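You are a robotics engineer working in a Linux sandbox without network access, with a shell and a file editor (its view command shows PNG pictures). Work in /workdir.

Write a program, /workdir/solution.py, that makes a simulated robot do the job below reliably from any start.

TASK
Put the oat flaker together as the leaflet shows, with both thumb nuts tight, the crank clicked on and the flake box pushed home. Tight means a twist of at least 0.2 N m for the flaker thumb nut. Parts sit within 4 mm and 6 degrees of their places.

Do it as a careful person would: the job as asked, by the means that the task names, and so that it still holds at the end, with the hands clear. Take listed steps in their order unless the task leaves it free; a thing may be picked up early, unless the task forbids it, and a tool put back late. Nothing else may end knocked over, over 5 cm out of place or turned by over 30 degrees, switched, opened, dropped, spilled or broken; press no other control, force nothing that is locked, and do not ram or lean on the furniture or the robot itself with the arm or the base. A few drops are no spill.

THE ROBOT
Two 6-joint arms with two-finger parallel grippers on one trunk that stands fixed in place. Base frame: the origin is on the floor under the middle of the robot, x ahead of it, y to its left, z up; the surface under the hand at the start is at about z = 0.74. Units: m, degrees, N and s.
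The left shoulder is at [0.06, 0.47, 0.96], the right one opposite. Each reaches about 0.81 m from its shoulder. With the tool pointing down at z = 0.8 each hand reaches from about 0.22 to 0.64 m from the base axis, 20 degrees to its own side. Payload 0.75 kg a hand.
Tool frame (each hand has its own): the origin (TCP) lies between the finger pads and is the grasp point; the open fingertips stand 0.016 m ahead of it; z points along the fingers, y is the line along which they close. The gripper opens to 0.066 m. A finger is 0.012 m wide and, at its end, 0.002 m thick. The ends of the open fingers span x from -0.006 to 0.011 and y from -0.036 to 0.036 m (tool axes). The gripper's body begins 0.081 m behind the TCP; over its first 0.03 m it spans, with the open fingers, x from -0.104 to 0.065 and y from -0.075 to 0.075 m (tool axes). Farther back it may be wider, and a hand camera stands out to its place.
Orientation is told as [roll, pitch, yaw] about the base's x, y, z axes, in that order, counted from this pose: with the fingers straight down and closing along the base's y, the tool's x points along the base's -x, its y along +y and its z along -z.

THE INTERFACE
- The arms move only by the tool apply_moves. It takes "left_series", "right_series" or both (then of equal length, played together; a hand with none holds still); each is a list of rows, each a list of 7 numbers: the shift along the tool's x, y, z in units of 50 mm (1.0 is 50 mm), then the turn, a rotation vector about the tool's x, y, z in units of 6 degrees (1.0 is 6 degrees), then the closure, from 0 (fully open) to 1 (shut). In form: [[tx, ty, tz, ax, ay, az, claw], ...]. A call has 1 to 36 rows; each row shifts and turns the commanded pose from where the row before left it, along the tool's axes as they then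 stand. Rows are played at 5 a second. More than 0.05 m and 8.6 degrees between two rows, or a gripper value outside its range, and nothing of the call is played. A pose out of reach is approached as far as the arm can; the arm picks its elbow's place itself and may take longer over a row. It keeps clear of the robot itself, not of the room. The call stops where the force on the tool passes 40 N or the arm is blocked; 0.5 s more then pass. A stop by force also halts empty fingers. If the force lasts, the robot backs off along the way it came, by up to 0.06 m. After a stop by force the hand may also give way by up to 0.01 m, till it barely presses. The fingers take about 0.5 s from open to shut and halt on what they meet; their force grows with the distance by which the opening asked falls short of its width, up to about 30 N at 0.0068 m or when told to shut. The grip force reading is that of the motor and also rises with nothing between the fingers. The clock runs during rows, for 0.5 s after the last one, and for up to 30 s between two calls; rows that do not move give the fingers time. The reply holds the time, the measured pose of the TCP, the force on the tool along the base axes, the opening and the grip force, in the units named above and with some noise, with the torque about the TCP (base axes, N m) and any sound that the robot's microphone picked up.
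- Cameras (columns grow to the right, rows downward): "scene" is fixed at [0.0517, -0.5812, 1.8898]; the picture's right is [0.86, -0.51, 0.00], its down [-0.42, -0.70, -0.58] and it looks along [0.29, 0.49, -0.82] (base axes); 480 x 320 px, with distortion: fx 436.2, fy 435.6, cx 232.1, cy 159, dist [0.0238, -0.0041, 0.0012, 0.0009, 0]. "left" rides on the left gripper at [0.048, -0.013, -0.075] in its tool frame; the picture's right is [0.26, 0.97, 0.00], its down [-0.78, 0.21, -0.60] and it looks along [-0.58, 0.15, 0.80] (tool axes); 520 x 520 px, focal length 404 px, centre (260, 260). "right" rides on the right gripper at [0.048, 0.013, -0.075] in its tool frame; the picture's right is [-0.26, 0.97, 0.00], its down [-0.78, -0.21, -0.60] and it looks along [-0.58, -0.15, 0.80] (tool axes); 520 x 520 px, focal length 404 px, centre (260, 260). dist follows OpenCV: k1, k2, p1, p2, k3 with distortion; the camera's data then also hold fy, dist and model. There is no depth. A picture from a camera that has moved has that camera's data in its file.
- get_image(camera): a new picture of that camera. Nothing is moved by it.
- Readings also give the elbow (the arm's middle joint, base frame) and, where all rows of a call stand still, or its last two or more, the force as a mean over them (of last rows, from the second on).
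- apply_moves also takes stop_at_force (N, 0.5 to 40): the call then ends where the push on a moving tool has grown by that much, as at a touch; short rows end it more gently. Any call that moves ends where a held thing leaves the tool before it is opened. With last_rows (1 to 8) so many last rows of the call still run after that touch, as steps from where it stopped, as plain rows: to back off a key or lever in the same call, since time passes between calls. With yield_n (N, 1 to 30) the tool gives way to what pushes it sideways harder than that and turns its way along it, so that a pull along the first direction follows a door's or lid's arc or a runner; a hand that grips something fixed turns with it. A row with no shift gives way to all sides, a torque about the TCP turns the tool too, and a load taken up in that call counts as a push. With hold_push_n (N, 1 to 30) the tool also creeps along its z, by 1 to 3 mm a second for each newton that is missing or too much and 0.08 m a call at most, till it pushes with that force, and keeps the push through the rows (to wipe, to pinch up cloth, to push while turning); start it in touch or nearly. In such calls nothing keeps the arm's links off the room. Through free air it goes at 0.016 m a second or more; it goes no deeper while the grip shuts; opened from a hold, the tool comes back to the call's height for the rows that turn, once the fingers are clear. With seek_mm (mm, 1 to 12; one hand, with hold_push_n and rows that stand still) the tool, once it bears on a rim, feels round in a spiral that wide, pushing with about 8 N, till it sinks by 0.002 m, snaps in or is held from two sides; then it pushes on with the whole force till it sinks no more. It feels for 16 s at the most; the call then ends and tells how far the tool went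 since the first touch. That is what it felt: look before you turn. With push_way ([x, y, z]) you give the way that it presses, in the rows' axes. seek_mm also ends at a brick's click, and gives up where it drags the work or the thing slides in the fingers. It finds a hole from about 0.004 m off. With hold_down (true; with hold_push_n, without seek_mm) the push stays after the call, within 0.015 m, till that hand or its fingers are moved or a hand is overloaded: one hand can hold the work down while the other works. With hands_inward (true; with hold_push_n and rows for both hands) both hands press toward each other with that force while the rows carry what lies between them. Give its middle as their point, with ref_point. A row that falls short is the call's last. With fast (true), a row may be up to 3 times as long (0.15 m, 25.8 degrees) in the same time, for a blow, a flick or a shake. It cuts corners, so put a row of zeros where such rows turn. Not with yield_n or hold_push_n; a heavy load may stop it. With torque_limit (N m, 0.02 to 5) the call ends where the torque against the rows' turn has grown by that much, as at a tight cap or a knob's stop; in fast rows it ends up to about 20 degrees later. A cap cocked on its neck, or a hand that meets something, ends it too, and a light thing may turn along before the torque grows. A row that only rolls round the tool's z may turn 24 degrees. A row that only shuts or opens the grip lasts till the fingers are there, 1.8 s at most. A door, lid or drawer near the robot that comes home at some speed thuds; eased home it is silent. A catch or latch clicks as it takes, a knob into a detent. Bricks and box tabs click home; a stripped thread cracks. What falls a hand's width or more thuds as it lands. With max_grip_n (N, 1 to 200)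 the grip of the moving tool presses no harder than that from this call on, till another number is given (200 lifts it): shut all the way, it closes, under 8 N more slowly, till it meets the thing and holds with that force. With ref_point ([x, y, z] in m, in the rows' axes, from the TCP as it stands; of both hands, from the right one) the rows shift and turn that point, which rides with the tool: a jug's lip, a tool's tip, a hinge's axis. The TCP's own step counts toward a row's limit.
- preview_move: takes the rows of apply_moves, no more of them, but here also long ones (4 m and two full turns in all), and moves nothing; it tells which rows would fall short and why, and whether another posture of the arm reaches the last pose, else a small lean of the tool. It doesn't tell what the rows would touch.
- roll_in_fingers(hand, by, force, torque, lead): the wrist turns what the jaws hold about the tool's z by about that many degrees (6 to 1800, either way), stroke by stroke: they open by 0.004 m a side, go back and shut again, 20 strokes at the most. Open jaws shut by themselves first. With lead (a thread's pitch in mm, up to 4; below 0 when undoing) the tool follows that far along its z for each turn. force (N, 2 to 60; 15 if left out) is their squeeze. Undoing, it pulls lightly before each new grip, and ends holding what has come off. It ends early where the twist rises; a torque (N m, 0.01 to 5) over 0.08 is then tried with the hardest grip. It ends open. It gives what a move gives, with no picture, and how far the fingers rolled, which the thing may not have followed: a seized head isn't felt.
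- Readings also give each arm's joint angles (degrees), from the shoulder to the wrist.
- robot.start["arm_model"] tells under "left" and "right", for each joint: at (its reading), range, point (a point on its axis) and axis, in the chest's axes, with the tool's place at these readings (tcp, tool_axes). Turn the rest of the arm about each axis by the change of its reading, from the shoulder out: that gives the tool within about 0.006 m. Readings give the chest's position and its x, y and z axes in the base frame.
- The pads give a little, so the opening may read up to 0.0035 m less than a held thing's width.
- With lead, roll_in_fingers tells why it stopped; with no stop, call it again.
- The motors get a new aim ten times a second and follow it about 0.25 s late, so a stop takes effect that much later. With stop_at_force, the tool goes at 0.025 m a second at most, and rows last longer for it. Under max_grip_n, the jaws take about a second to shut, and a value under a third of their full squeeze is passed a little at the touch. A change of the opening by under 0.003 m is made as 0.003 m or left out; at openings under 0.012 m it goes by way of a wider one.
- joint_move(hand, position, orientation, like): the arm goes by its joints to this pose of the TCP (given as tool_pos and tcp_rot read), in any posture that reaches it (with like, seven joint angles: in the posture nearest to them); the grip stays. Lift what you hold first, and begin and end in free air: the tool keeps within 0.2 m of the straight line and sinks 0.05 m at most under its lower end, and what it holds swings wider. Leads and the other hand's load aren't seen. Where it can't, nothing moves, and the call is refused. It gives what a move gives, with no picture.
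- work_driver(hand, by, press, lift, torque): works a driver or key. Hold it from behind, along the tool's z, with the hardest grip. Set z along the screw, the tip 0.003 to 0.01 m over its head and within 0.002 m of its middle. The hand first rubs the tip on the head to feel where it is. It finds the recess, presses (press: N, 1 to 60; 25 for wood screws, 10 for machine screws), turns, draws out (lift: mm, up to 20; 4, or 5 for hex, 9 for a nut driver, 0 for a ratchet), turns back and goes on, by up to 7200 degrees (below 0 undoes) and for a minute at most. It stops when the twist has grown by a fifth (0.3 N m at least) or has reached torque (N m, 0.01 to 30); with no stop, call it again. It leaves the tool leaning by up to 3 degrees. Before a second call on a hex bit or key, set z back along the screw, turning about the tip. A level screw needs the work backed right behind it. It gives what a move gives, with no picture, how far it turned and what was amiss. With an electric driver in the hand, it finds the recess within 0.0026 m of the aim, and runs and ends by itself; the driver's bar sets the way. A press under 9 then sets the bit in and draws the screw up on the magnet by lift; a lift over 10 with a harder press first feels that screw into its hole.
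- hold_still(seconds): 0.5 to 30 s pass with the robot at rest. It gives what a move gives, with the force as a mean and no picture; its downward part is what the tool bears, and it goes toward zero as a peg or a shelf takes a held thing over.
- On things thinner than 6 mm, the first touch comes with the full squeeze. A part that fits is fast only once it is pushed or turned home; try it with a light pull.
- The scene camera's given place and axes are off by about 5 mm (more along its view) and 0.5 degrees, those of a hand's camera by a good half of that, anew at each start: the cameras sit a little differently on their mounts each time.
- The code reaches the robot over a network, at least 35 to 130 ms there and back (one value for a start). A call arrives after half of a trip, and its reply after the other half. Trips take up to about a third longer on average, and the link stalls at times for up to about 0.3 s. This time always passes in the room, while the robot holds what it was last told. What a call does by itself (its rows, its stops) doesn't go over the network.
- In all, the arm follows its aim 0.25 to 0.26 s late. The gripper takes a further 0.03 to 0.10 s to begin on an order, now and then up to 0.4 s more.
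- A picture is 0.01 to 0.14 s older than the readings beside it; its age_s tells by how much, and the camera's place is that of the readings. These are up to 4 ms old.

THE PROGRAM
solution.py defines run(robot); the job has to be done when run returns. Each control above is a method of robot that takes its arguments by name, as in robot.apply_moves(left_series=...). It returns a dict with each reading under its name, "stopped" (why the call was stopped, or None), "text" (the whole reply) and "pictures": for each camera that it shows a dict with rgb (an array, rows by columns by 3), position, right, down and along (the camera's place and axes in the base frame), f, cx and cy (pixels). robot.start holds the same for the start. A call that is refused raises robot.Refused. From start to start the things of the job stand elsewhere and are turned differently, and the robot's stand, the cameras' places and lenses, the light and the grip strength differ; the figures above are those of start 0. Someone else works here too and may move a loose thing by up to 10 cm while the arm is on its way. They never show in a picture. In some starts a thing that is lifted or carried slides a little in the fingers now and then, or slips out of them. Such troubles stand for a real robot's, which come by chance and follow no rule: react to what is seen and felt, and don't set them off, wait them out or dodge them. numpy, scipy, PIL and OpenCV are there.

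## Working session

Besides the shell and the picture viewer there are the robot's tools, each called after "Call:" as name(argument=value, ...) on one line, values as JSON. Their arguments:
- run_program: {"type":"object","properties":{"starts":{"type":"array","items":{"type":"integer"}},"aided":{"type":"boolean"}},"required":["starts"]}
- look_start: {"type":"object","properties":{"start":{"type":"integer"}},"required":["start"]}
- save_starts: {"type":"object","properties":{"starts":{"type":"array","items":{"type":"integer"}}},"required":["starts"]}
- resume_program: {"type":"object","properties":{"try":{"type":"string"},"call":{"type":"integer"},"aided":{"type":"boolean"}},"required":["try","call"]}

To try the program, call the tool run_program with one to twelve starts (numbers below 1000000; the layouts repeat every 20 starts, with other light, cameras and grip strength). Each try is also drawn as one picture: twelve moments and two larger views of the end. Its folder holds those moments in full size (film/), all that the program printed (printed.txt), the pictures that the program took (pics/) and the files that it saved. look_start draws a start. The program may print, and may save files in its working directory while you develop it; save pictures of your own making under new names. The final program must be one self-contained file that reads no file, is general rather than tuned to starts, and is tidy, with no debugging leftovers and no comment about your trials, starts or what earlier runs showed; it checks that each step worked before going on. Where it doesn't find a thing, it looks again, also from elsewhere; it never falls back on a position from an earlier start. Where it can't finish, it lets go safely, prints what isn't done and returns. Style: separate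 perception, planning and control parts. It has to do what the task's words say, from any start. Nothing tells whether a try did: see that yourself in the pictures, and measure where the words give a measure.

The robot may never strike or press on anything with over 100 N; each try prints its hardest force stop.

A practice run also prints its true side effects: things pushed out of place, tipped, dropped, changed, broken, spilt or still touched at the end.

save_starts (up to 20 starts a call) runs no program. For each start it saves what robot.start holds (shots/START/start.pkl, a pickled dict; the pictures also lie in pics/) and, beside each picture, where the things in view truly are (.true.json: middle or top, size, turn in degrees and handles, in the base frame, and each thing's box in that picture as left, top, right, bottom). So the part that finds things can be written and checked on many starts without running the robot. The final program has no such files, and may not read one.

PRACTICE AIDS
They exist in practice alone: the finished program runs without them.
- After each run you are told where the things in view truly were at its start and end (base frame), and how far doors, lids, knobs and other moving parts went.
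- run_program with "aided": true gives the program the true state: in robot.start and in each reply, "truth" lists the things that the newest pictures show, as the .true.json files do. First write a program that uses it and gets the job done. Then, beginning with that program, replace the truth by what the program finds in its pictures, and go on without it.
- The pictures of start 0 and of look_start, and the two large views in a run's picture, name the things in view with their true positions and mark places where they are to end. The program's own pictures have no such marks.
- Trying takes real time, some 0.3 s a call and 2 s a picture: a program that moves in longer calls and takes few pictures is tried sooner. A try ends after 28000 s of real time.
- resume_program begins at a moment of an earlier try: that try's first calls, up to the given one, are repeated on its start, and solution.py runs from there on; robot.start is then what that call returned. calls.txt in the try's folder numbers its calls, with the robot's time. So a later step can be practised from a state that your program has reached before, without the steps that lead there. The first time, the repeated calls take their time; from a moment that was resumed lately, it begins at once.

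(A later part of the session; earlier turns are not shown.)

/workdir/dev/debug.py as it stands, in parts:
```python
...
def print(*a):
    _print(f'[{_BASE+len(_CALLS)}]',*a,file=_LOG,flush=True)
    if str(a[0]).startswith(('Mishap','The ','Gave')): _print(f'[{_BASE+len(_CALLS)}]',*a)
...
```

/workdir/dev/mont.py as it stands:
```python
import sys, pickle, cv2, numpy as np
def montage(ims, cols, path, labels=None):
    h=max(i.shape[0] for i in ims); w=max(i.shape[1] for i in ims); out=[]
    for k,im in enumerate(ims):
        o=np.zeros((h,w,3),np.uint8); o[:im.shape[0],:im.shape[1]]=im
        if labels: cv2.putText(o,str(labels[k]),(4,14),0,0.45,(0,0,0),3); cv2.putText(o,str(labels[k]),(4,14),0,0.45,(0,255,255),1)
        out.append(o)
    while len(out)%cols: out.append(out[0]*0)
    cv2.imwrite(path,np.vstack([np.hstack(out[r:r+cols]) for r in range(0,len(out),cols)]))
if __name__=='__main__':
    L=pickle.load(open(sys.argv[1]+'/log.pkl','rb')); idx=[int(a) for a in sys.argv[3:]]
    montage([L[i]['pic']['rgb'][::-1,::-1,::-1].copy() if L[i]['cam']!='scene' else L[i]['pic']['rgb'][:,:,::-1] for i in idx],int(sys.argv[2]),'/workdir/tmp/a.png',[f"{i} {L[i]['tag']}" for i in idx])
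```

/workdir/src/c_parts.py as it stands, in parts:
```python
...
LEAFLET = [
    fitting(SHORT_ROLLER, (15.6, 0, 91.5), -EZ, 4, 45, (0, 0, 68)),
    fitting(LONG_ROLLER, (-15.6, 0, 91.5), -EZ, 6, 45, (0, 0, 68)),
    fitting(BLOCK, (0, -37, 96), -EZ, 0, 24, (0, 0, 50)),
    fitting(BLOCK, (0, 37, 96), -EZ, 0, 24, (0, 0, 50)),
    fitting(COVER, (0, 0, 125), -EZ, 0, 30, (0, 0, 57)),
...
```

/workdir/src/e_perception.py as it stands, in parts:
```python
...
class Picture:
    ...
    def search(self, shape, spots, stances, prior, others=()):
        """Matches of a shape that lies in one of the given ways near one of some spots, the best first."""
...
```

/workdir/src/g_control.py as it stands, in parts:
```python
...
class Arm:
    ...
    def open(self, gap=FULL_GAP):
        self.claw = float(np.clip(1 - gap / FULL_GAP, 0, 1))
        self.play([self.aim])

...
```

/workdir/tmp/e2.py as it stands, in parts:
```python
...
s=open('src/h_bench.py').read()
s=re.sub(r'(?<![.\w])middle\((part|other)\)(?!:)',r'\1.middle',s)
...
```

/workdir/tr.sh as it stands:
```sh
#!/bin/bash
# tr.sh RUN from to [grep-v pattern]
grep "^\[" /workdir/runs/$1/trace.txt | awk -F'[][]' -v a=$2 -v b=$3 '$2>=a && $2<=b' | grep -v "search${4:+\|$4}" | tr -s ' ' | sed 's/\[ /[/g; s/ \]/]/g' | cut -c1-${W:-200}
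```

```bash
cd /workdir && cat dev/t27.py dev/t26.py dev/t25.py dev/lib.py; ls runs 2>/dev/null | tail -5; ls
```

```text
from lib import *
run,s,a,b=sys.argv[1],sys.argv[2],int(sys.argv[3]),int(sys.argv[4]); k=int(sys.argv[5]) if len(sys.argv)>5 else 0
L=load(run); ch=Chain(L['start']['arm_model'][s],L['start']['chest position'])
for i,C,r in commanded(L,s):
    n=len(L['calls'][i-1][1].get(s+'_series',[]))
    if a<=i<=b and (n>=k or n==0):
        j=ch.solve(C,np.sign(r[s+'_joint angles'][5]))
        print(i,n,*np.round(difference(read_tool(r,s),C)/spread(1,1),1),'| el',r[s+'_joint angles'][3],'lag',*(np.round(np.array(r[s+'_joint angles'])-ch.to_readings(j),1)[[0,1,3,4,5,6]] if j is not None else ''),'| F',*r[s+'_ft_force'])
from lib import *
import re
A=[]
for d in sorted(sum((glob.glob(f'/workdir/runs/{a}*') for a in sys.argv[1:]),[])):
    run=os.path.basename(d); cks=[int(m) for m in re.findall(r'\[(\d+)\] CHECKPOINT (?:fit|holding)',open(d+'/trace.txt').read())]
    for c in cks:
        job=checkpoint(run,c)
        for a in job.arms:
            l=np.degrees(a.lags); A.append(l)
            if len(sys.argv)==2 and a.side=='right': print(c,len(job.bench.fitted),l.ravel())
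            elif (np.abs(l-[(-0.1, 0.2, 0.1, -0.1, -0.1, -0.1), (0.1, 1.9, 0.8, 0.2, 0.3, 0.2)])>(.5,1.5,.8,.7,.7,.7)).any(): print(run,c,len(job.bench.fitted),a.side,l.ravel())
print(np.percentile(np.array(A).reshape(len(A),-1),[0,1,5,50,95,99,100],axis=0))
from lib import *
import re
def go(run,verbose=False):
    L=load(run); tr=open(f'/workdir/runs/{run}/trace.txt').read()
    cks=[int(m) for m in re.findall(r'\[(\d+)\] CHECKPOINT fit',tr)]
    for m in re.finditer(r'\[(\d+)\] strokes (\w+) (\d+) (\d+)',tr):
        c0,s=int(m[1]),m[2]; j=sum(c<c0 for c in cks)-1; c1=cks[j+1]; job=checkpoint(run,cks[j]); arm=getattr(job,s); frame=None; out=[]
        for i in range(c0,c1-4):
            n,kw,r=L['calls'][i]
            if n=='get_image':
                p=[p for p in L['pics'] if p['call']==i+1][0]; f=[f for f in p['fits'] if f['name']=='flaker']
                if f and f[0]['result'][2]>.35: frame=f[0]['result'][0]
                else: break
            elif frame is not None:
                arm.note(r); T=inverse(frame)@arm.tool; F=Shape(finger_solids(arm.gap)[:2])
                row=(i+1,len(kw.get(s+'_series',[])),arm.gap*1000,*((carry(T,PINCH)-LEAFLET[j].seat[:3,3])*1000),carry(T,F.corners)[:,2].min()*1000-147,clearance(F,T,[(COVER.shape,LEAFLET[4].seat)])*1000,heading(T[:3,1]),arm.moment[2])
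                out.append(row)
                if verbose: print(np.round(row,1))
        o=np.array(out); op=o[(o[:,2]>35)&(np.abs(o[:,3])<12)]
        print(run,j,m[2],m[3],m[4],'open: xy max %.1f'%np.linalg.norm(op[:,3:5],axis=1).max(),'tip over collar min %.1f'%op[:,6].min(),'clear min %.1f'%op[:,7].min())
if len(sys.argv)==2 and 'start' in sys.argv[1]: go(sys.argv[1],True)
else:
    for d in sorted(sum((glob.glob(f'/workdir/runs/{a}*') for a in sys.argv[1:]),[])): go(os.path.basename(d))
import os; os.environ['OPENBLAS_NUM_THREADS']='1'
import sys,pickle,json,time,glob
for _f in sorted(glob.glob('/workdir/src/*.py')): exec(compile(open(_f).read(),_f,'exec'))
from mont import montage
np.set_printoptions(precision=2,suppress=True,linewidth=200)
def overlay(pic,items,k=1.0):
    im=cv2.resize((255*(pic.rgb[:,:,::-1]/255.)**.75).astype('uint8'),None,fx=k,fy=k,interpolation=cv2.INTER_CUBIC if k>1 else cv2.INTER_AREA)
    for i,(sh,T) in enumerate(items):
        S=pic.usable(pic.outline(sh,T,items[:i]+items[i+1:]+pic.fingers,4/k))
        for u,w in zip(S.pixels,S.weights): cv2.circle(im,tuple(np.round(((u+.5)*k-.5)*16).astype(int)),10,(0,0,255) if w==1 else (255,0,0),-1,cv2.LINE_AA,4)
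    return im[::-1,::-1].copy()
def load(run):
    L=pickle.load(open(glob.glob(f'/workdir/runs/{run}/log.pkl')[0],'rb'))
    for p in L['pics']: p['shot']['rgb']=cv2.imdecode(p['shot']['rgb'],1)
    return L
def read_tool(r,s): return pose(Rotation.from_euler("xyz", r[s+"_tcp_rot"], degrees=True).as_matrix() @ TOOL_DOWN,r[s+'_tool_pos'])
def picture(p): return Picture(p['shot'],p['tool']@p['mount'],p['black'],(Shape(finger_solids(p['gap'])),p['tool']))
def commanded(L,s):
    C=None
    for i,(n,kw,r) in enumerate(L['calls']):
        if n=='joint_move' and kw['hand']==s: C=pose(Rotation.from_euler("xyz",kw['orientation'],degrees=True).as_matrix()@TOOL_DOWN,kw['position'])
        elif n=='apply_moves' and s+'_series' in kw and C is not None:
            for row in kw[s+'_series']: C=C@pose(turn(np.radians(row[3:6])*6),np.array(row[:3])*.05)
        else: continue
        yield i+1,C,r
        if r['stopped']: C=read_tool(r,s)
def fits(run,name,kind='track'):
    L=load(run)
    for n,p in enumerate(L['pics']):
        for f in p['fits']:
            if f['name']==name and f['kind']==kind and f['result'] and f['result'][3]>0: yield n,p,f,[(Shape(r),T) for r,T in f['others']]
def checkpoint(run,call):
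    d={k:v for k,v in globals().items() if isinstance(v,(Shape,Kind,type))}
    d.update({f'{k}.shape':v.shape for k,v in list(d.items()) if isinstance(v,Kind)}); d.update({f'step{i}':s for i,s in enumerate(LEAFLET)}); d['robot']=None
    class U(pickle.Unpickler):
        def persistent_load(s,k): return d[k]
    return U(open(f'/workdir/runs/{run}/ck_{call}.pkl','rb')).load()[0]
041_start79
041_start92
041_start93
041_start96
041_start98
build.py
dev
pics
runs
shots
solution.py
src
start0
tmp
tr.sh
trace.txt
```

```bash
cd /workdir && cp -r src tmp/src_041 && cd dev && python t27.py 041_start77 right 330 620 3 | cut -c1-150
```

```text
330 6 -4.4 -3.4 -10.3 -0.3 1.4 -0.2 | el 75.2 lag -0.3 1.1 0.5 -0.0 -0.2 -0.2 | F 2.7 1.3 0.3
333 6 -2.3 -4.0 -4.2 -0.3 0.5 -0.3 | el 76.5 lag -0.4 0.2 0.5 -0.3 -0.4 -0.0 | F 0.0 -0.2 1.3
335 6 -3.1 -3.7 -5.8 -0.4 0.6 -0.1 | el 77.8 lag -0.3 0.4 0.6 -0.3 -0.3 -0.0 | F 1.1 -0.1 0.6
337 6 -3.7 -3.4 -5.0 -0.4 0.5 -0.4 | el 79.2 lag -0.2 0.2 0.9 -0.2 -0.5 0.3 | F -2.0 -0.4 1.3
339 9 -6.6 -3.1 -18.3 -0.6 2.1 -0.2 | el 78.0 lag -0.2 2.0 0.5 0.0 -0.4 -0.0 | F 1.2 0.6 -1.3
343 8 -1.5 -3.2 -17.9 -0.9 2.4 -0.1 | el 66.1 lag -0.3 1.9 0.9 -0.3 -0.3 -0.2 | F 0.8 0.8 -1.7
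344 28 -2.9 -1.9 -12.3 -1.3 0.9 0.0 | el 52.4 lag 0.1 0.6 0.8 0.3 0.2 -0.1 | F -0.4 -0.2 0.1
345 4 -3.8 0.1 -22.8 -1.9 1.1 0.1 | el 54.4 lag 0.3 1.7 0.5 0.0 0.1 0.3 | F 2.1 3.3 0.1
348 7 -0.3 -3.6 -23.4 -2.0 1.3 -0.4 | el 58.6 lag -0.1 1.7 0.7 0.1 0.0 0.3 | F 3.2 5.6 0.5
355 7 -2.0 -2.0 -6.7 -0.9 0.2 0.1 | el 59.7 lag 0.1 0.3 0.6 -0.3 0.2 0.1 | F 0.5 0.6 2.1
356 7 -2.5 -2.0 -8.1 -0.8 0.3 0.2 | el 60.7 lag 0.1 0.1 1.0 -0.1 -0.3 0.0 | F 0.4 0.0 1.2
357 7 -2.7 -2.2 -5.7 -0.7 0.5 0.0 | el 61.1 lag 0.0 0.1 0.7 0.2 0.1 -0.0 | F 0.3 0.1 0.7
358 7 -2.8 -2.6 -7.7 -0.7 0.7 -0.2 | el 61.7 lag 0.0 0.2 0.9 0.1 -0.1 0.2 | F -1.3 -0.4 2.4
362 9 -0.5 -2.6 -24.5 -2.0 1.2 -0.1 | el 66.6 lag -0.2 1.7 1.0 0.2 -0.4 0.1 | F 1.7 3.2 -0.3
364 18 -2.9 -0.3 -7.0 -0.2 0.5 0.2 | el 120.6 lag 0.1 0.1 1.1 -0.1 -0.7 -0.1 | F 2.8 0.7 -0.1
450 10 -5.9 -4.1 -7.0 -0.3 0.2 0.2 | el 112.8 lag 0.1 -0.6 2.1 -0.2 -1.0 -0.1 | F -2.2 -1.7 -0.6
453 20 -6.6 -0.5 -6.9 -0.1 0.6 0.5 | el 84.6 lag 0.3 -0.5 2.2 0.2 -1.2 -0.0 | F -3.0 -1.7 -1.0
454 7 -4.9 0.2 -6.3 -0.1 0.2 0.1 | el 93.7 lag 0.3 0.1 1.2 0.1 -1.1 0.4 | F 1.3 0.9 1.5
456 7 -5.2 0.8 -4.3 -0.3 0.1 0.3 | el 97.1 lag 0.5 -0.0 1.1 -0.3 -0.8 0.5 | F -0.4 0.2 1.6
458 6 -5.9 -0.5 -4.2 -0.1 0.1 0.2 | el 98.2 lag 0.4 -0.1 1.4 -0.2 -1.0 0.5 | F -0.3 -0.2 1.3
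461 6 -5.3 -0.0 -2.7 -0.1 0.1 -0.0 | el 98.7 lag 0.4 -0.2 1.2 -0.1 -0.7 0.5 | F -0.1 1.2 0.7
462 7 -4.6 -0.4 -3.3 -0.1 0.1 0.0 | el 99.3 lag 0.3 -0.2 1.0 -0.1 -0.8 0.4 | F 0.6 0.4 1.0
463 6 -4.4 -0.2 -3.5 0.0 0.0 0.5 | el 100.1 lag 0.3 -0.1 1.2 -0.2 -1.1 0.2 | F 0.2 -0.2 0.2
465 8 -9.8 -3.6 -15.6 -1.1 1.7 0.3 | el 99.9 lag 0.3 1.4 1.7 -0.2 -1.0 0.2 | F 0.6 0.2 -2.6
469 8 -5.7 -0.7 -15.4 -1.3 1.7 0.3 | el 89.2 lag 0.4 1.0 1.9 -0.2 -0.9 0.4 | F 1.0 -0.5 -3.0
470 20 -5.4 -3.4 -11.2 -1.0 0.6 0.0 | el 48.1 lag 0.2 -0.8 3.1 -0.3 -1.2 0.5 | F -1.5 -3.5 0.2
471 4 -6.2 -0.7 -7.8 -0.6 0.3 0.4 | el 51.0 lag 0.5 -0.7 2.6 -0.2 -1.1 0.4 | F -0.1 -0.1 0.5
474 7 -4.0 -4.0 -26.0 -2.1 1.6 0.0 | el 57.8 lag 0.1 1.4 1.7 -0.0 -0.4 0.1 | F 2.5 4.4 -0.6
481 7 -4.5 -1.0 -4.4 -0.3 0.2 0.0 | el 59.3 lag 0.4 -0.5 1.6 -0.3 -0.8 0.6 | F 0.7 0.8 1.8
482 7 -3.6 -1.0 -4.6 -0.2 0.0 0.1 | el 60.3 lag 0.3 -0.4 1.6 -0.4 -1.0 0.5 | F 3.0 2.9 5.9
486 10 -3.2 -1.6 -24.1 -1.8 1.3 0.1 | el 62.4 lag 0.1 1.3 1.9 -0.1 -1.0 0.3 | F 3.3 4.1 -0.3
491 17 -4.4 -2.3 -9.9 -0.9 0.8 -0.1 | el 38.6 lag 0.1 -0.9 3.4 -0.3 -1.3 -0.3 | F -4.9 -3.8 -0.2
492 4 -4.6 -3.9 -13.3 -1.1 0.9 -0.1 | el 43.4 lag 0.1 -0.5 3.2 -0.2 -1.2 -0.5 | F -0.1 -1.1 0.5
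494 7 -5.2 -3.7 -9.9 -0.8 0.6 0.2 | el 44.5 lag 0.1 -0.7 3.0 -0.2 -1.2 -0.7 | F -0.4 -0.1 0.1
498 24 -7.1 -1.8 -14.6 -0.7 0.9 0.1 | el 44.1 lag 0.4 -0.5 3.4 0.2 -1.5 1.2 | F -1.6 -2.4 -4.2
500 19 -7.0 -3.3 -10.7 -0.9 0.6 0.0 | el 44.8 lag 0.3 -1.1 4.1 -0.3 -1.7 -0.5 | F -4.8 -4.2 -0.1
505 25 -6.6 -1.9 -11.8 -0.6 0.6 0.6 | el 44.7 lag 0.4 -0.9 3.8 0.0 -1.8 0.8 | F -2.5 -4.4 0.3
507 19 -6.4 -3.5 -12.3 -1.1 0.4 0.2 | el 44.9 lag 0.3 -1.0 4.0 -0.4 -1.8 -0.7 | F -5.4 -4.4 0.0
511 25 -7.6 -2.3 -16.6 -0.7 1.1 0.7 | el 45.2 lag 0.4 -1.0 4.7 0.3 -2.4 1.0 | F -1.1 -4.0 -2.2
513 19 -7.3 -2.9 -12.5 -1.0 0.5 0.1 | el 44.7 lag 0.4 -1.1 4.2 -0.2 -2.1 -0.7 | F -4.8 -4.3 -0.9
517 25 -6.5 -3.0 -15.0 -1.0 0.8 0.7 | el 44.6 lag 0.3 -1.0 4.5 0.1 -2.2 0.8 | F -2.3 -3.5 -2.9
519 19 -6.7 -2.5 -12.8 -1.0 0.4 0.2 | el 44.2 lag 0.4 -1.1 4.1 -0.3 -2.1 -0.8 | F -3.6 -3.0 -0.8
523 25 -5.4 -3.3 -11.4 -1.0 0.4 1.1 | el 44.6 lag 0.2 -1.3 4.7 -0.2 -2.4 0.4 | F -0.7 -3.3 -0.1
525 20 -6.3 -3.5 -13.1 -0.9 0.5 -0.2 | el 44.6 lag 0.3 -1.3 4.7 -0.4 -2.4 -0.7 | F -4.8 -4.3 -0.3
529 25 -4.8 -3.3 -15.3 -1.0 0.8 0.4 | el 43.5 lag 0.1 -0.6 3.9 0.0 -1.9 0.8 | F -1.2 -4.6 -2.7
531 19 -7.3 -2.9 -14.1 -0.8 0.6 -0.0 | el 44.6 lag 0.2 -1.3 5.0 0.1 -2.6 -1.0 | F -4.4 -3.4 -0.9
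535 25 -5.3 -3.3 -16.0 -1.3 0.9 1.4 | el 44.1 lag 0.1 -1.1 4.8 0.1 -2.5 0.1 | F -0.2 -2.1 -1.8
537 20 -6.8 -3.2 -13.3 -1.0 0.3 -0.2 | el 44.2 lag 0.3 -1.4 4.9 -0.4 -2.6 -0.7 | F -4.1 -3.9 0.2
541 26 -3.4 -3.4 -9.7 -1.0 0.4 0.4 | el 42.4 lag 0.1 -0.6 3.1 -0.3 -1.3 0.5 | F -2.4 -5.6 3.6
543 19 -8.3 -3.9 -13.2 -1.0 0.8 -0.1 | el 44.5 lag 0.4 -1.5 5.2 -0.1 -2.4 -0.8 | F -4.5 -4.3 -0.5
548 25 -4.0 -2.8 -12.6 -0.9 0.4 1.3 | el 43.1 lag 0.2 -1.3 4.9 -0.2 -2.8 0.5 | F 0.4 -1.5 -0.4
550 20 -7.6 -3.2 -12.8 -0.7 0.8 0.1 | el 43.5 lag 0.2 -1.5 5.3 0.1 -2.6 -1.1 | F -5.0 -3.8 -1.1
554 26 -3.8 -3.3 -12.0 -1.3 0.7 1.6 | el 42.4 lag 0.1 -1.2 4.3 -0.0 -2.3 -0.3 | F 1.7 -1.6 0.3
556 20 -8.0 -3.8 -14.2 -0.9 0.6 0.1 | el 43.8 lag 0.3 -1.7 5.7 -0.1 -2.8 -1.1 | F -5.3 -4.6 0.0
560 27 -3.8 -4.2 -14.4 -1.1 0.6 1.4 | el 43.2 lag -0.0 -1.4 5.3 -0.1 -3.0 0.2 | F 2.6 0.4 -1.4
562 20 -7.5 -2.7 -12.1 -0.9 0.4 -0.2 | el 43.2 lag 0.4 -1.7 5.3 -0.4 -2.8 -0.6 | F -4.0 -3.5 -1.1
566 27 -2.5 -5.1 -12.5 -1.0 0.4 0.7 | el 42.3 lag -0.1 -1.1 4.5 -0.3 -2.3 0.6 | F 0.2 -3.6 -0.8
568 19 -6.6 -2.7 -12.8 -0.8 0.7 0.2 | el 42.2 lag 0.2 -1.1 4.4 -0.0 -2.1 -0.9 | F -4.2 -4.1 -0.3
573 27 -4.7 -3.6 -9.7 -1.3 0.4 1.5 | el 41.9 lag 0.1 -1.6 4.7 -0.3 -2.3 -0.1 | F -1.6 -4.4 1.9
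575 19 -7.8 -2.2 -12.6 -0.8 0.6 0.1 | el 42.1 lag 0.4 -1.5 4.9 -0.2 -2.5 -0.8 | F -4.6 -4.6 0.0
578 27 -4.9 -3.6 -14.1 -1.0 0.4 1.4 | el 42.8 lag 0.1 -1.6 5.6 -0.3 -3.1 0.6 | F 1.3 -1.3 -2.8
580 20 -8.1 -3.8 -13.1 -0.7 0.5 -0.2 | el 43.4 lag 0.3 -2.1 6.2 -0.0 -3.1 -1.0 | F -5.0 -3.2 0.6
584 26 -4.8 -3.9 -14.0 -0.9 0.7 0.8 | el 42.0 lag 0.0 -1.4 5.0 -0.0 -2.5 0.8 | F -0.7 -3.0 -1.1
586 19 -7.6 -2.7 -12.0 -0.8 0.4 0.0 | el 42.5 lag 0.4 -1.8 5.5 -0.2 -2.8 -0.9 | F -5.1 -4.1 -0.6
590 27 -3.1 -4.2 -11.0 -1.0 0.3 1.5 | el 42.4 lag -0.1 -1.9 5.5 -0.3 -3.1 0.2 | F 1.2 -0.7 -0.6
592 20 -6.6 -2.9 -12.7 -0.7 0.6 -0.1 | el 42.1 lag 0.2 -1.6 5.2 0.0 -2.7 -0.9 | F -4.8 -5.0 -0.5
597 27 -5.8 -11.1 -18.7 -7.4 0.6 82.8 | el 71.7 lag -12.4 -18.0 35.9 43.2 -37.2 -105.9 | F 1.5 3.1 -5.4
599 0 -0.5 -1.8 -5.2 -0.6 0.5 0.0 | el 71.7 lag -0.1 0.3 0.1 -0.2 0.3 -0.1 | F 0.9 0.3 1.4
600 8 -2.5 -1.4 -9.9 -1.1 0.6 0.1 | el 36.7 lag 0.2 0.4 0.9 -0.6 -0.2 0.1 | F -5.2 -3.9 -0.2
```

```bash
cd /workdir/dev && python t25.py 041 040 2>&1 | cut -c1-120; python t26.py 040 041 | tail -8
```

```text
040_start60 5 left 0 90 open: xy max 5.8 tip over collar min -5.1 clear min 2.5
040_start60 6 left 30 55 open: xy max 4.4 tip over collar min -5.3 clear min 1.2
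040_start61 5 left 0 90 open: xy max 4.4 tip over collar min -0.2 clear min 1.5
040_start61 6 left 30 55 open: xy max 4.4 tip over collar min -6.4 clear min 0.7
040_start62 5 left 0 90 open: xy max 2.6 tip over collar min -1.6 clear min 1.2
040_start62 6 right 30 65 open: xy max 3.9 tip over collar min -12.0 clear min 2.1
040_start63 5 left 0 90 open: xy max 3.2 tip over collar min -1.9 clear min 1.9
040_start63 6 right 30 55 open: xy max 4.2 tip over collar min -8.5 clear min 4.8
040_start64 5 left 0 90 open: xy max 2.2 tip over collar min -0.4 clear min 1.2
040_start64 6 right 30 65 open: xy max 5.3 tip over collar min -4.2 clear min 2.6
040_start65 5 left 0 90 open: xy max 3.2 tip over collar min -0.7 clear min 1.6
040_start65 6 right 30 60 open: xy max 4.5 tip over collar min -7.5 clear min 5.2
040_start66 5 left 0 90 open: xy max 2.8 tip over collar min -0.9 clear min 1.6
040_start66 6 right 30 60 open: xy max 5.3 tip over collar min -6.9 clear min 2.5
040_start67 5 left 0 90 open: xy max 3.8 tip over collar min -3.3 clear min 1.7
040_start67 6 right 30 60 open: xy max 5.2 tip over collar min -4.5 clear min 4.3
040_start68 5 left 0 90 open: xy max 4.3 tip over collar min -3.5 clear min 2.3
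040_start68 6 left 30 50 open: xy max 4.3 tip over collar min -4.9 clear min 2.5
040_start69 5 left 0 90 open: xy max 3.0 tip over collar min -2.9 clear min 1.7
040_start69 6 right 30 60 open: xy max 7.9 tip over collar min -8.6 clear min 5.0
040_start70 5 left 0 90 open: xy max 1.9 tip over collar min -0.5 clear min 1.5
040_start70 6 left 30 65 open: xy max 4.6 tip over collar min -5.3 clear min 2.4
040_start70 6 left 30 65 open: xy max 4.6 tip over collar min -5.3 clear min 2.4
040_start71 5 left 0 90 open: xy max 2.9 tip over collar min -3.3 clear min 1.7
040_start71 6 right 30 55 open: xy max 5.6 tip over collar min -7.3 clear min 4.8
041_start72 5 left 0 90 open: xy max 1.9 tip over collar min -0.6 clear min 2.2
041_start72 6 left 30 55 open: xy max 5.3 tip over collar min -14.4 clear min 0.1
041_start73 5 left 0 90 open: xy max 4.9 tip over collar min -4.8 clear min 2.4
041_start73 6 right 30 60 open: xy max 3.1 tip over collar min -5.8 clear min 4.9
041_start74 5 left 0 90 open: xy max 2.2 tip over collar min -1.1 clear min 1.5
041_start74 6 right 30 65 open: xy max 5.2 tip over collar min -4.8 clear min 1.9
041_start75 5 left 0 90 open: xy max 2.2 tip over collar min -1.3 clear min 1.8
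041_start75 6 left 25 65 open: xy max 8.1 tip over collar min -4.8 clear min 1.7
041_start75 6 left 30 50 open: xy max 4.9 tip over collar min -11.5 clear min -0.4
041_start76 5 left 0 90 open: xy max 5.5 tip over collar min -1.3 clear min 2.0
041_start76 6 right 20 75 open: xy max 3.7 tip over collar min -12.1 clear min 2.3
041_start77 5 left 0 90 open: xy max 3.0 tip over collar min -2.4 clear min 1.8
041_start77 6 right 30 65 open: xy max 7.5 tip over collar min -9.4 clear min 1.5
041_start78 5 left 0 90 open: xy max 3.2 tip over collar min -0.5 clear min 0.6
041_start78 6 left 30 55 open: xy max 6.5 tip over collar min -14.7 clear min -0.3
041_start79 5 left 0 90 open: xy max 2.3 tip over collar min -1.7 clear min 1.4
041_start79 6 right 30 55 open: xy max 3.8 tip over collar min -3.2 clear min 3.4
041_start92 5 left 0 90 open: xy max 6.3 tip over collar min -2.2 clear min 0.9
041_start92 6 left 30 55 open: xy max 4.7 tip over collar min -6.3 clear min 2.4
041_start93 5 left 0 90 open: xy max 2.8 tip over collar min -0.9 clear min 1.7
041_start93 6 right 30 60 open: xy max 3.5 tip over collar min -4.8 clear min 3.8
041_start96 5 left 0 90 open: xy max 4.6 tip over collar min -3.7 clear min 1.3
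041_start96 6 right 30 80 open: xy max 5.7 tip over collar min -6.3 clear min 2.1
041_start98 5 left 0 90 open: xy max 2.3 tip over collar min -1.5 clear min 1.2
041_start98 6 left 30 55 open: xy max 4.5 tip over collar min -8.2 clear min 1.3
041_start98 736 9 right [ 0.06  0.11 -0.47  0.16  0.36 -0.99  0.21  1.68  0.31  0.95  0.74 -0.24]
[[-0.57 -0.59 -1.3  -1.12 -1.8  -1.19 -0.29  0.35 -0.62 -0.39 -0.7  -0.61]
 [-0.41 -0.28 -0.72 -0.68 -0.65 -0.77 -0.12  0.93  0.28 -0.16 -0.33 -0.3 ]
 [-0.33 -0.09 -0.34 -0.45 -0.49 -0.46 -0.04  1.07  0.46 -0.05 -0.06 -0.16]
 [-0.11  0.29  0.08 -0.16 -0.15 -0.16  0.11  1.66  0.87  0.17  0.23  0.16]
 [ 0.06  0.69  0.5   0.03  0.12  0.12  0.31  2.34  1.35  0.58  0.54  0.45]
 [ 0.17  0.89  0.78  0.18  0.37  0.25  0.43  2.55  2.12  0.75  0.74  0.67]
 [ 0.36  1.16  1.7   0.24  0.64  0.63  0.57  2.94  4.37  1.12  0.98  1.1 ]]
```

```bash
cd /workdir && grep -n "NUT" src/c_parts.py; grep -n "PINCH\|FINGERTIP" src/*.py | head -20; grep -n "COVER = " -B12 -A6 src/c_parts.py | cut -c1-170 | head -60
```

```text
23:    solids = [(WALNUT, np.vstack([cuboid((-20.8, 20.8), (-9, 9), (4,)), cuboid((-22.3, 22.3), (-9, 9), (5.5, 28.5))]))]
27:        solids += [(WALNUT, np.vstack(flange)), (WALNUT, cuboid((11.8 * side, 19.4 * side), (-9, 9), (0, 4)))]
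50:            (WALNUT, lathe(1, (-55, 0), [(-24.5, 7.9), (-26.5, 9.7), (-29, 10.6), (-69.3, 10.6),
56:    return solids + [(WOOD, cuboid((-45, 45), (-23, 23), (0, 3))), (WALNUT, cuboid((-54.3, -48.7), (-27, 27), (0, 52))),
57:                     (WALNUT, lathe(0, (0, 27.7), [(-54.3, 5.7), (-71.5, 8.7)]))]
135:NUT = Kind(Shape(nut_solids(), "thumb nut"), "right", turns(EZ, 15),
182:    fitting(NUT, (-39, 37, 133), -EZ, 7, 22, (0, 0, 50)),
183:    fitting(NUT, (39, -37, 133), -EZ, 7, 22, (0, 0, 50)),
src/c_parts.py:61:PINCH, FINGERTIP = np.array([(2.7, 0, 8), (3.3, 0, 15.8)]) * MM
src/f_planning.py:260:    return pose(rotation, nut + 21.5 * MM * EZ - rotation @ (PINCH + 1.5 * MM * EZ))
src/f_planning.py:277:        tool = pose(leaning(yaw, tilt), point - leaning(yaw, tilt) @ FINGERTIP)
src/g_control.py:151:            self.settle(stage, 1.5 * MM, PINCH, goal[:3, 2] if distance else None, tries=2 if distance else 3)
src/i_job.py:59:        prior = firmness(spread((3, 0.5, 3), (1.5, 6, 1.5)), tool, carry(tool, PINCH) - self.place[:3, 3])
src/i_job.py:320:            left.bear(bracing, -max(3, force - 4) * way, carry(left.tool, FINGERTIP))
src/i_job.py:327:            left.bear(bracing, -share * force * way, carry(left.tool, FINGERTIP))
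src/i_job.py:334:        self.click_on(carry(touch, FINGERTIP))
src/i_job.py:366:            arm.settle(poses[0], 1.5 * MM, PINCH, tries=2)
121-TRUNK = Shape([(BLACK, cuboid((100, 178), (-700, 700), (700, 825)))], "trunk"), SAME
122-SHORT_SHAPE, LONG_SHAPE = Shape(roller_solids(46), "short roller"), Shape(roller_solids(76), "long roller")
123-
124-SHORT_ROLLER = Kind(SHORT_SHAPE, "right", [a @ b for a in turns(EY, 5) for b in (SAME, REVERSED)], ROLLER_GRIPS,
125-                    [(LONG_SHAPE, SAME), (LONG_SHAPE, REVERSED)])
126-LONG_ROLLER = Kind(LONG_SHAPE, "right", turns(EY, 5), ROLLER_GRIPS, [(SHORT_SHAPE, SAME), (LONG_SHAPE, REVERSED)])
127-BLOCK = Kind(Shape(block_solids(), "bearing block"), "left", (SAME, REVERSED),
128-             grips((0, 0, 22.5), 7, 25.2, (0, 180), TILTS) + grips((0, 0, 25), 11.5, 25.2, (0, 180), TILTS, cost=40),
129-             falls=[about(EX, angle) for angle in (75, 90, 180)] + [about(EY, angle) for angle in (58, 90)],
130-             handholds=grips((0, 0, 19), 10, 25.2, (0, 180), ROUND)
131-             + grips([(0, -11, 22), (0, 11, 22)], 9, 55.8, (90, -90), ROUND)
132-             + grips((-16.2, 0, 0), 10, 24.5, (90, -90), ROUND, spins=[90]))
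133:COVER = Kind(Shape(cover_solids(), "cover"), "left", (SAME, REVERSED),
134-             grips((0, 0, 17), 10, 46.4, (0, 180), TILTS) + grips((0, 0, 17), 10, 40.4, (90, -90), TILTS))
135-NUT = Kind(Shape(nut_solids(), "thumb nut"), "right", turns(EZ, 15),
136-           grips((0, 0, 20.5), 8, 26, range(0, 360, 15), range(0, 31, 5)), falls=[about(EX, a) for a in (75, 90, 180)],
137-           handholds=grips((0, 0, 17), 8, 26, (90, -90), ROUND))
138-HOPPER = Kind(Shape(hopper_solids(), "hopper"), "left", (SAME, REVERSED),
139-              grips((0, 0, 65), 7, 58, (0, 180), TILTS)
```

```bash
cd /workdir && sed -n 28,46p src/c_parts.py; sed -n 58,90p src/c_parts.py; cd dev; python t25.py 041_start72 | tail -42
```

```text
    return solids


def cover_solids():
    solids = [(WOOD, cuboid((-50, 50), (-46, 46), (0, 7.9))), (HOLE, lathe(2, (0, 0), [(7, 12.9), (7.92, 12.9)]))]
    solids += [(STEEL, wall) for wall in funnel_walls((20.2, 23.2, 7.9), (20.2, 23.2, 22), 3)]
    return solids + [(HOLE, lathe(2, (-39 * side, 37 * side), [(7, 3.7), (7.92, 3.7)], 16)) for side in (-1, 1)]


def nut_solids():
    return [(STEEL, lathe(2, (0, 0), [(0, 9), (15, 9)])), (STEEL, lathe(2, (0, 0), [(15, 13.2), (26, 13.2)])),
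            (HOLE, lathe(2, (0, 0), [(25, 3.1), (26.02, 3.1)], 16))]


def hopper_solids():
    levels = [(14.9, 17.5, 0), (14.9, 17.5, 20.6), (44, 29, 58.3), (44, 29, 72)]
    return [(STEEL, wall) for low, high in zip(levels, levels[1:]) for wall in funnel_walls(low, high, 2.1)]




FULL_GAP = 0.066
PINCH, FINGERTIP = np.array([(2.7, 0, 8), (3.3, 0, 15.8)]) * MM


def finger_solids(gap):
    """Both fingers in the tool frame: a blade and a heel each."""
    blade = np.vstack([cuboid((-1.64, 8.28), (0.08, 1.88), (15.8,)), cuboid((-24.84, 21.53), (6.48, 30.7), (-50,))])
    heel = np.vstack([cuboid((-25, 22), (6.5, 30), (-50, -81)), cuboid((-31, 29), (8, 30), (-60, -72))])
    return [(FINGER, (points + (0, gap / MM / 2, 0)) * (1, side, 1)) for points in (blade, heel) for side in (-1, 1)]


def hand_solids(gap):
    """The fingers with their rail, the housing and the camera."""
    return finger_solids(gap) + [(FINGER, cuboid((-31, 31), (-75, 75), (-81, -200))),
                                 (FINGER, cuboid((-104, 0), (-35, 35), (-81, -160))),
                                 (FINGER, cuboid((30, 65), (-35, 35), (-68, -115)))]


# ======================================================================================
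# The parts: how each can be held and where the leaflet puts it
# ======================================================================================

Grip = namedtuple("Grip", "tool width cost")


class Kind(NamedTuple):
    shape: Shape
    side: str  # The hand that takes it by preference.
    twins: Sequence  # Turns that make no difference to how it fits.
    grips: Sequence  # Grips by which it can be fitted.
    rivals: Sequence = ()  # Shapes and turns that it could be mistaken for.
[558.    2.   36.7   0.1  -0.5  25.    1.3   9.   96.9  -0. ]
[559.    1.   25.2   0.2   0.5  25.2   1.7   8.4  97.2  -0.1]
[560.   21.   24.8   0.5   0.4  25.9   2.3   5.6 -13.4   0.1]
[561.    1.   37.1   0.3   0.   26.1   2.5   5.3 -13.1  -0. ]
[562.   16.   37.1  -0.6  -2.2  28.4   4.7   9.8  96.5  -0. ]
[563.    2.   37.1  -0.5  -2.2  28.4   4.7   9.9  96.5  -0. ]
[564.    2.   37.1   0.8  -0.6  27.5   3.9  11.6  96.9  -0. ]
[565.    1.   25.2   0.9   0.7  27.2   3.6   9.2  97.2  -0.1]
[566.   21.   24.8   0.2  -0.   28.2   4.5   5.4 -13.3   0.1]
[567.    1.   36.7   0.1  -0.2  27.8   4.2   5.3 -13.5   0.1]
[568.   16.   36.7  -0.1  -1.5  27.4   3.7  10.5  96.7  -0.1]
[570.    2.   36.7  -0.5  -1.9  26.9   3.1  10.   96.5  -0. ]
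[571.    2.   36.7  -0.5  -1.8  26.8   3.1  10.   96.6  -0. ]
[572.    1.   25.2   0.3   0.6  26.6   3.1   8.7  96.8  -0. ]
[573.   21.   24.8   1.1   0.8  27.4   3.7   6.2 -13.7   0.1]
[574.    1.   36.7   1.7   0.3  25.9   2.2   3.9 -13.4   0. ]
[575.   16.   36.7  -0.1  -0.5  26.9   3.2  10.8  96.6  -0. ]
[576.    2.   36.7  -0.6   0.3  25.3   1.7   9.4  95.9   0. ]
[577.    1.   25.2  -0.5   0.3  25.1   1.6   8.1  96.    0. ]
[578.   20.   24.8   1.    1.1  25.9   2.3   5.3 -13.6   0.1]
[579.    1.   37.1   1.6  -0.2  26.2   2.6   4.4 -13.5  -0. ]
[580.   16.   37.1  -0.1  -0.4  26.8   3.1  10.8  96.5  -0.1]
[581.    2.   37.1  -0.9   1.2  23.2  -0.5   7.3  96.8  -0. ]
[582.    1.   25.2  -0.6   0.4  24.    0.4   8.   96.5   0.1]
[583.   20.   24.8   1.2   1.3  24.9   1.2   5.1 -13.2   0.1]
[584.    1.   37.1   0.5   1.5  24.1   0.5   4.  -13.5   0. ]
[585.   16.   37.1  -1.   -0.9  25.6   1.8   9.5  96.2  -0.1]
[586.    2.   37.1  -0.8  -0.   24.6   0.9   8.6  96.4   0. ]
[587.    1.   25.2  -0.7   0.4  24.5   0.8   7.9  96.5  -0. ]
[588.   20.   24.8   0.4   1.6  24.8   1.2   6.2  28.7  -0.2]
[589.    1.   36.7   0.9   2.   24.7   1.1  10.9  29.2   0. ]
[590.    0.   36.7  -0.6   2.9  19.1  -4.5   8.8  28.8   0. ]
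[591.   11.   36.7  -1.9   3.1  26.7   2.9  10.2  96.4  -0. ]
[593.    2.   36.7  -4.1   1.4  21.1  -2.5   5.3  95.9  -0. ]
[594.    2.   36.7  -0.9   1.7  18.5  -5.2   6.2  96.2   0. ]
[595.    1.   24.8  -0.8   0.4  17.5  -6.3   5.1  96.3   0. ]
[596.    2.   24.8  -0.8   0.5  17.5  -6.3   5.2  94.5   0.3]
[597.    1.   24.8  -0.8   0.5  17.4  -6.5   5.8  92.2   0.4]
[598.    1.   24.8  -0.7   0.5  17.5  -6.4   5.9  90.2   0.4]
[599.    1.   36.7  -3.2   3.5  11.2 -12.4   1.8  88.8   0. ]
[600.    2.   36.7  -3.4   4.    9.4 -14.4   0.1  88.3   0. ]
041_start72 6 left 30 55 open: xy max 5.3 tip over collar min -14.4 clear min 0.1
```

```bash
cd /workdir; W=170 ./tr.sh 041_start77 750 790 "track|search" | head -50; grep -n "joint_move" runs/041_start77/calls.txt | head -5; sed -n 598,601p runs/041_start77/calls.txt | cut -c1-200
```

```text
[758] >> apply_moves heard: thud, thud
[759] touch [0. 0.94 -0.34]
[763] pic150 track flaker q0.65 s432 at [433.6 21.8 738.4] 5.2 [1.6 -1.7 -1.7 -0.6 -0.2 0.8]
[765] touch [0. -0.94 -0.34]
[769] pic151 track flaker q0.58 s356 at [433.5 25.1 741.7] 5.7 [1.5 1.7 1.6 -0. -0.2 1.3]
[773] press 4 [-1.1 5.6 -1.4] [-0.2 0.3 -2.2] [-2.41 16.42 14.45]
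[784] Mishap: the crank does not click on.
1:1 0.9 s joint_move
6:6 6.0 s joint_move
437:437 758.9 s joint_move
599:599 1088.7 s joint_move
628:628 1116.6 s joint_move
598 1087.9 s apply_moves
599 1088.7 s joint_move
600 1090.9 s apply_moves
601 1091.0 s get_image
```

```bash
cd /workdir && W=170 ./tr.sh 041_start77 725 760 | head -60; cd dev; python t27.py 041_start77 right 725 760 | cut -c1-140
```

```text
[728] pic149 track flaker q0.57 s360 at [433.1 25.2 741.7] 4.9 [1.1 1.7 1.7 -0.1 -0.4 0.5]
[732] press 4 [-1.4 4.9 -1.] [-3.2 -10.7 -4.5] [3.79 6.68 5.73]
[734] press 6 [-1.1 5.8 -0.2] [-2.1 -12.1 -5.1] [4.67 7.01 6.41]
[736] press 8 [-0.6 7.8 -0.6] [-3.2 -16. -5.9] [5.09 7.2 6.8]
[738] press 10 [-1.4 10.4 -0.2] [-1.4 -16.8 -6.3] [5.66 7.32 7.29]
[740] press 12 [-1.4 13.4 -0.7] [-3.2 -22.4 -5.6] [6.29 7.61 7.77]
[742] press 14 [-0.7 13.6 -1.9] [-3.8 -24.6 -6.1] [6.88 8.03 8.16]
[744] press 16 [-3.1 19.7 0.3] [-3.6 -27.6 -5.1] [7.63 8.21 8.74]
[746] press 18 [-3.2 22.1 -0.2] [-2.6 -29.1 -5.6] [8.13 8.32 9.13]
[748] press 20 [-3.6 22.8 0.3] [-4.8 -31.4 -6.9] [9.51 8.57 9.53]
[758] >> apply_moves heard: thud, thud
[759] touch [0. 0.94 -0.34]
732 2 5.4 -24.1 -32.2 -3.8 2.2 -2.5 | el 87.2 lag -1.7 2.0 2.0 0.1 0.6 0.5 | F -3.2 -10.7 -4.5
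734 2 11.9 -29.9 -33.3 -4.2 2.4 -3.5 | el 87.1 lag -2.5 2.1 2.1 0.1 1.0 0.5 | F -2.1 -12.1 -5.1
736 2 17.9 -35.7 -34.6 -4.5 2.4 -4.5 | el 87.0 lag -3.2 2.1 2.1 0.1 1.4 0.7 | F -3.2 -16.0 -5.9
738 2 24.3 -41.6 -35.9 -5.0 2.5 -5.6 | el 86.9 lag -4.0 2.2 2.2 0.0 1.8 0.8 | F -1.4 -16.8 -6.3
740 2 30.8 -47.1 -37.2 -5.3 2.5 -6.6 | el 86.9 lag -4.8 2.2 2.3 -0.1 2.0 0.9 | F -3.2 -22.4 -5.6
742 2 37.4 -52.5 -38.6 -5.7 2.7 -7.6 | el 86.7 lag -5.6 2.3 2.3 -0.1 2.3 1.0 | F -3.8 -24.6 -6.1
744 2 44.2 -58.0 -39.9 -5.9 2.6 -8.5 | el 86.7 lag -6.3 2.4 2.5 -0.3 2.6 1.3 | F -3.6 -27.6 -5.1
746 2 45.7 -60.5 -41.3 -6.3 2.7 -8.9 | el 86.6 lag -6.6 2.4 2.5 -0.3 2.9 1.3 | F -2.6 -29.1 -5.6
748 2 46.9 -62.2 -42.8 -6.4 3.1 -9.4 | el 86.5 lag -6.8 2.5 2.6 0.1 3.0 1.3 | F -4.8 -31.4 -6.9
749 2 28.6 -41.2 -33.4 -4.2 2.3 -5.8 | el 86.6 lag -4.4 2.1 1.9 0.2 1.3 0.7 | F -1.2 -17.8 -3.7
751 2 -1.3 -10.6 -23.8 -2.3 1.7 -0.9 | el 86.7 lag -0.5 1.7 1.2 0.2 0.2 0.3 | F -0.4 -2.6 -2.4
753 2 -4.9 -7.7 -17.7 -1.9 1.2 0.0 | el 86.5 lag -0.0 0.9 1.5 -0.0 -0.2 0.1 | F -1.6 -4.8 -1.9
757 1 -4.8 -5.7 -16.1 -1.5 1.1 -0.2 | el 86.2 lag 0.1 0.9 1.2 -0.0 -0.1 0.4 | F -1.5 -2.7 0.0
758 9 1.0 -1.4 -17.9 -1.9 1.0 -0.1 | el 87.7 lag -0.3 2.2 -0.4 0.4 0.3 -0.4 | F 0.9 3.4 -1.8
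759 1 -0.2 -2.9 -18.5 -1.9 1.2 -0.0 | el 88.3 lag -0.3 1.9 0.2 0.4 0.1 -0.5 | F 0.5 0.7 -1.4
760 7 -0.4 0.6 -21.1 -2.3 1.1 -0.2 | el 75.1 lag 0.0 1.9 0.5 -0.1 0.2 0.2 | F 0.1 0.1 -2.0
```

```bash
cd /workdir && W=170 ./tr.sh 041_start77 700 727 | head -40; cd dev; python t27.py 041_start77 right 700 727 | cut -c1-140
```

```text
[706] at grip [-1.48 -0.7 -0.69 -0.17 0.19 -0.11]
[709] pic142 track crank q0.50 s92 at [510.5 -201.8 814.9] -4.1 [1.4 -0. 0.4 -0.4 1.1 -0.5]
[709] held [-2.11 0.07 -0.25 0.83 1.11 0.24] gap 0.005
[709] CHECKPOINT holding
[715] pic143 track crank q0.42 s78 at [404.2 -73.8 871.8] 4.0 [0.6 0. -0.1 0.1 -0.5 0.]
[715] held [-2.6 0.02 0.08 0.81 0.62 0.22] gap 0.005
[715] pic143 track flaker q0.43 s111 at [429.2 23.6 739.6] 4.5 [-2.8 0.2 -0.5 -0.1 0. 0.1]
[716] pic144 track flaker q0.62 s498 at [433.2 24.6 739.8] 4.7 [1.2 1.1 -0.2 -0.1 -0.4 0.4]
[716] pic144 track crank q0.66 s62 at [406.9 -72. 872.2] 4.2 [1.8 0.6 0.7 0.3 -0.4 -0.2]
[716] cam [2.59 -0.22 0.38 0.05 -0. -0.12] sd [0.8 0.6 0.7 0.6 0.7 0.4]
[716] cam [1.79 0.61 0.68 0.34 -0.43 -0.18] sd [1.8 2.4 1.2 1.1 1. 1.3]
[716] gauged [-17.1 -39.2 40.5 0.2 -0.6 -0.5] [0.2 0.3 0.4]
[718] pic145 track crank q0.39 s71 at [427.7 -51.3 843.2] 3.6 [-0.2 -0.1 -0.1 -0.1 0.5 -0.3]
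[718] held [-2.41 -0.09 0.07 1.04 1.12 0.51] gap 0.005
[718] pic145 track flaker q0.47 s122 at [429.6 23.3 739.6] 4.6 [0.8 -0.1 0.2 0. -0.2 -0.]
[719] pic146 track flaker q0.62 s494 at [433.2 24.7 739.9] 4.7 [4.4 1.3 0.5 0.1 -0.6 0.2]
[719] pic146 track crank q0.59 s39 at [431.4 -49.7 843.1] 3.7 [0.2 0.5 -0.5 0.1 -0.1 -0.1]
[719] cam [-0.45 0.19 -0.16 -0.02 0.18 0.01] sd [0.8 0.5 0.7 0.6 0.6 0.4]
[719] cam [0.19 0.47 -0.48 0.13 -0.13 -0.06] sd [2.8 4. 2.4 1.4 1.5 1.5]
[719] gauged [8.2 -18.2 11.7 1.9 -0.6 -0.7] [-1.5 -2.5 0.1]
[720] lined up [0.2 -25.9 -0.3 0.1 0.2 -0.1] [-0.1 -1. 0.8]
[721] advance [8. -12.2 11.2 0.9 -1. -0.7] [-0.8 -3.2 -0.4]
[722] advance [8.4 1.4 12.6 1.2 -1.1 -0.7] [-1.7 -4.5 1.3]
[723] pic147 track crank q0.38 s70 at [426.5 -31.9 844.3] 3.5 [-0.2 -0.1 0.4 0.2 -0.4 -0.2]
[723] held [-2.43 -0.18 -0.38 1.02 0.67 0.72] gap 0.005
[723] pic147 track flaker q0.42 s91 at [429.3 23.2 739.4] 4.6 [0.5 0.2 -0.4 -0.2 0.1 0.]
[724] pic148 track flaker q0.60 s463 at [433.2 25. 740.] 4.8 [4.4 2. 0.2 0.1 -0.7 0.3]
[724] pic148 track crank q0.52 s31 at [430.1 -30.2 844.4] 3.7 [0.1 -0.1 0.1 0.1 -0.1 0.]
[724] cam [-0.77 -0.66 0.17 0.24 -0.13 -0.04] sd [0.6 0.4 0.7 0.6 0.7 0.4]
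[724] cam [0.13 -0.06 0.13 0.09 -0.08 0.02] sd [4.7 6.5 4.8 1.7 1.7 1.7]
[724] gauged [8.3 0.8 12.7 1.4 -1.6 -0.9] [-1.7 -4.5 1.3]
[724] touch [0. -0.94 -0.34]
700 8 -5.8 -2.9 -6.8 -0.9 1.0 0.1 | el 99.6 lag 0.1 0.4 0.5 0.1 0.5 -0.2 | F -2.1 -1.7 0.9
701 2 -5.1 -2.6 -15.0 -1.2 1.4 -0.0 | el 102.6 lag 0.1 1.7 -0.0 -0.2 0.1 0.3 | F 3.7 2.5 -1.9
702 2 -5.8 -3.8 -14.3 -1.1 1.2 0.2 | el 102.8 lag 0.0 1.5 0.5 -0.4 -0.3 0.2 | F 0.7 0.6 -2.8
703 8 -4.3 -5.0 -3.6 -0.8 0.7 -0.0 | el 99.5 lag -0.1 -0.1 0.7 -0.1 0.5 -0.2 | F -4.1 -2.6 5.4
704 2 -0.5 0.5 -0.4 -0.1 0.2 -0.1 | el 102.4 lag 0.1 0.1 -0.3 0.3 0.4 -0.3 | F 0.3 0.2 1.2
705 2 -0.8 0.2 -1.8 0.0 -0.1 0.3 | el 102.5 lag 0.1 0.1 0.2 -0.1 -0.4 -0.0 | F -0.1 -0.8 0.8
706 2 -3.6 -2.4 -3.3 -0.7 0.7 0.0 | el 102.5 lag 0.1 0.2 0.2 0.1 0.5 -0.3 | F 0.1 0.4 1.1
707 1 -2.8 -0.8 -3.1 -0.3 0.5 0.0 | el 102.5 lag 0.1 0.2 0.2 0.2 0.0 -0.3 | F -0.9 -0.5 3.1
708 9 -6.6 -4.0 -20.7 -1.2 2.1 -0.0 | el 99.1 lag -0.1 2.0 0.6 0.3 -0.3 -0.2 | F -0.1 0.4 -3.4
712 10 -0.2 -1.2 -21.8 -1.7 2.0 0.0 | el 79.6 lag -0.0 1.7 1.1 -0.2 -0.3 -0.1 | F 0.6 1.7 -2.2
713 9 1.3 1.2 -16.0 -1.7 1.3 -0.1 | el 84.7 lag -0.3 2.0 -0.3 0.5 0.3 -0.4 | F 2.2 2.3 -0.9
714 8 -1.9 -2.2 -2.4 -0.6 0.4 -0.2 | el 98.9 lag 0.0 0.1 0.2 0.3 0.5 -0.2 | F 0.2 0.3 0.4
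717 11 -4.0 -4.6 -7.7 -1.0 0.9 -0.1 | el 93.4 lag 0.0 0.3 0.7 0.5 0.3 -0.3 | F -1.5 -2.5 0.1
720 2 -0.7 -2.4 -5.1 -0.5 0.5 -0.2 | el 95.4 lag -0.2 0.3 0.2 0.3 -0.0 -0.3 | F -0.1 -1.0 0.8
721 7 -1.7 -5.3 -7.5 -1.0 0.7 -0.3 | el 91.6 lag -0.2 0.4 0.7 0.2 0.2 -0.1 | F -0.8 -3.2 -0.4
722 11 -0.5 -5.6 -6.3 -0.8 0.4 -0.4 | el 88.5 lag -0.3 0.1 0.9 -0.2 -0.1 0.2 | F -1.7 -4.5 1.3
```

```bash
cd /workdir/dev && cat > t28.py <<'E'
from lib import *
import re,collections
S=collections.defaultdict(list)
for d in sorted(sum((glob.glob(f'/workdir/runs/{a}*') for a in sys.argv[1:]),[])):
    name=None; last=None; adv=[]
    for l in open(d+'/trace.txt'):
        m=re.search(r'\] plan (.*?) cost',l)
        if m: name=m[1]; way=[s.way for s in LEAFLET if s.kind.shape.name==name][0]; adv=[]; last=None
        m=re.search(r'(gauged|advance|UNSEEN) \[(.*?)\]',l)
        if m:
            v=np.array(m[2].split(),float); a=np.linalg.norm(v[:3]-(v[:3]@way)*way)
            if m[1]=='advance': adv.append(a)
            else: last=a
        if ('inspect' in l or '] touch' in l) and last is not None and adv:
            S[name].append((last,max(adv),os.path.basename(d))); last=None
for k,v in S.items():
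    print(k,len(v),'end',[(round(a,1),r[:3]+r[-2:]) for a,b,r in sorted(v)[-3:]],'adv',[(round(b,1),r[:3]+r[-2:]) for a,b,r in sorted(v,key=lambda e:e[1])[-3:]])
E
python t28.py 037 040 041 | sed 's/np.float64//g'
```

```text
short roller 36 end [((2.3), '04062'), ((2.4), '03743'), ((2.6), '04179')] adv [((3.5), '04192'), ((3.5), '04067'), ((3.9), '03759')]
long roller 35 end [((2.8), '04192'), ((3.0), '04068'), ((3.1), '04067')] adv [((3.0), '03759'), ((3.2), '03757'), ((3.3), '04061')]
bearing block 70 end [((1.4), '03758'), ((1.4), '04173'), ((1.6), '03750')] adv [((2.6), '04062'), ((2.7), '04193'), ((3.3), '04179')]
cover 35 end [((1.4), '04177'), ((1.6), '04070'), ((1.8), '03758')] adv [((2.2), '04198'), ((2.4), '04193'), ((2.9), '03758')]
thumb nut 70 end [((1.7), '04063'), ((1.7), '04071'), ((1.8), '04063')] adv [((3.2), '04066'), ((3.2), '03752'), ((3.3), '03758')]
hopper 35 end [((1.7), '04175'), ((2.0), '03758'), ((2.1), '03751')] adv [((2.2), '04175'), ((2.7), '03758'), ((2.8), '04173')]
crank 35 end [((2.3), '04198'), ((14.7), '04175'), ((15.2), '04177')] adv [((5.1), '03752'), ((15.1), '04177'), ((15.2), '04175')]
flake box 33 end [((2.9), '04179'), ((3.2), '03758'), ((3.3), '04063')] adv [((4.9), '04172'), ((5.0), '04173'), ((5.5), '04176')]
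```

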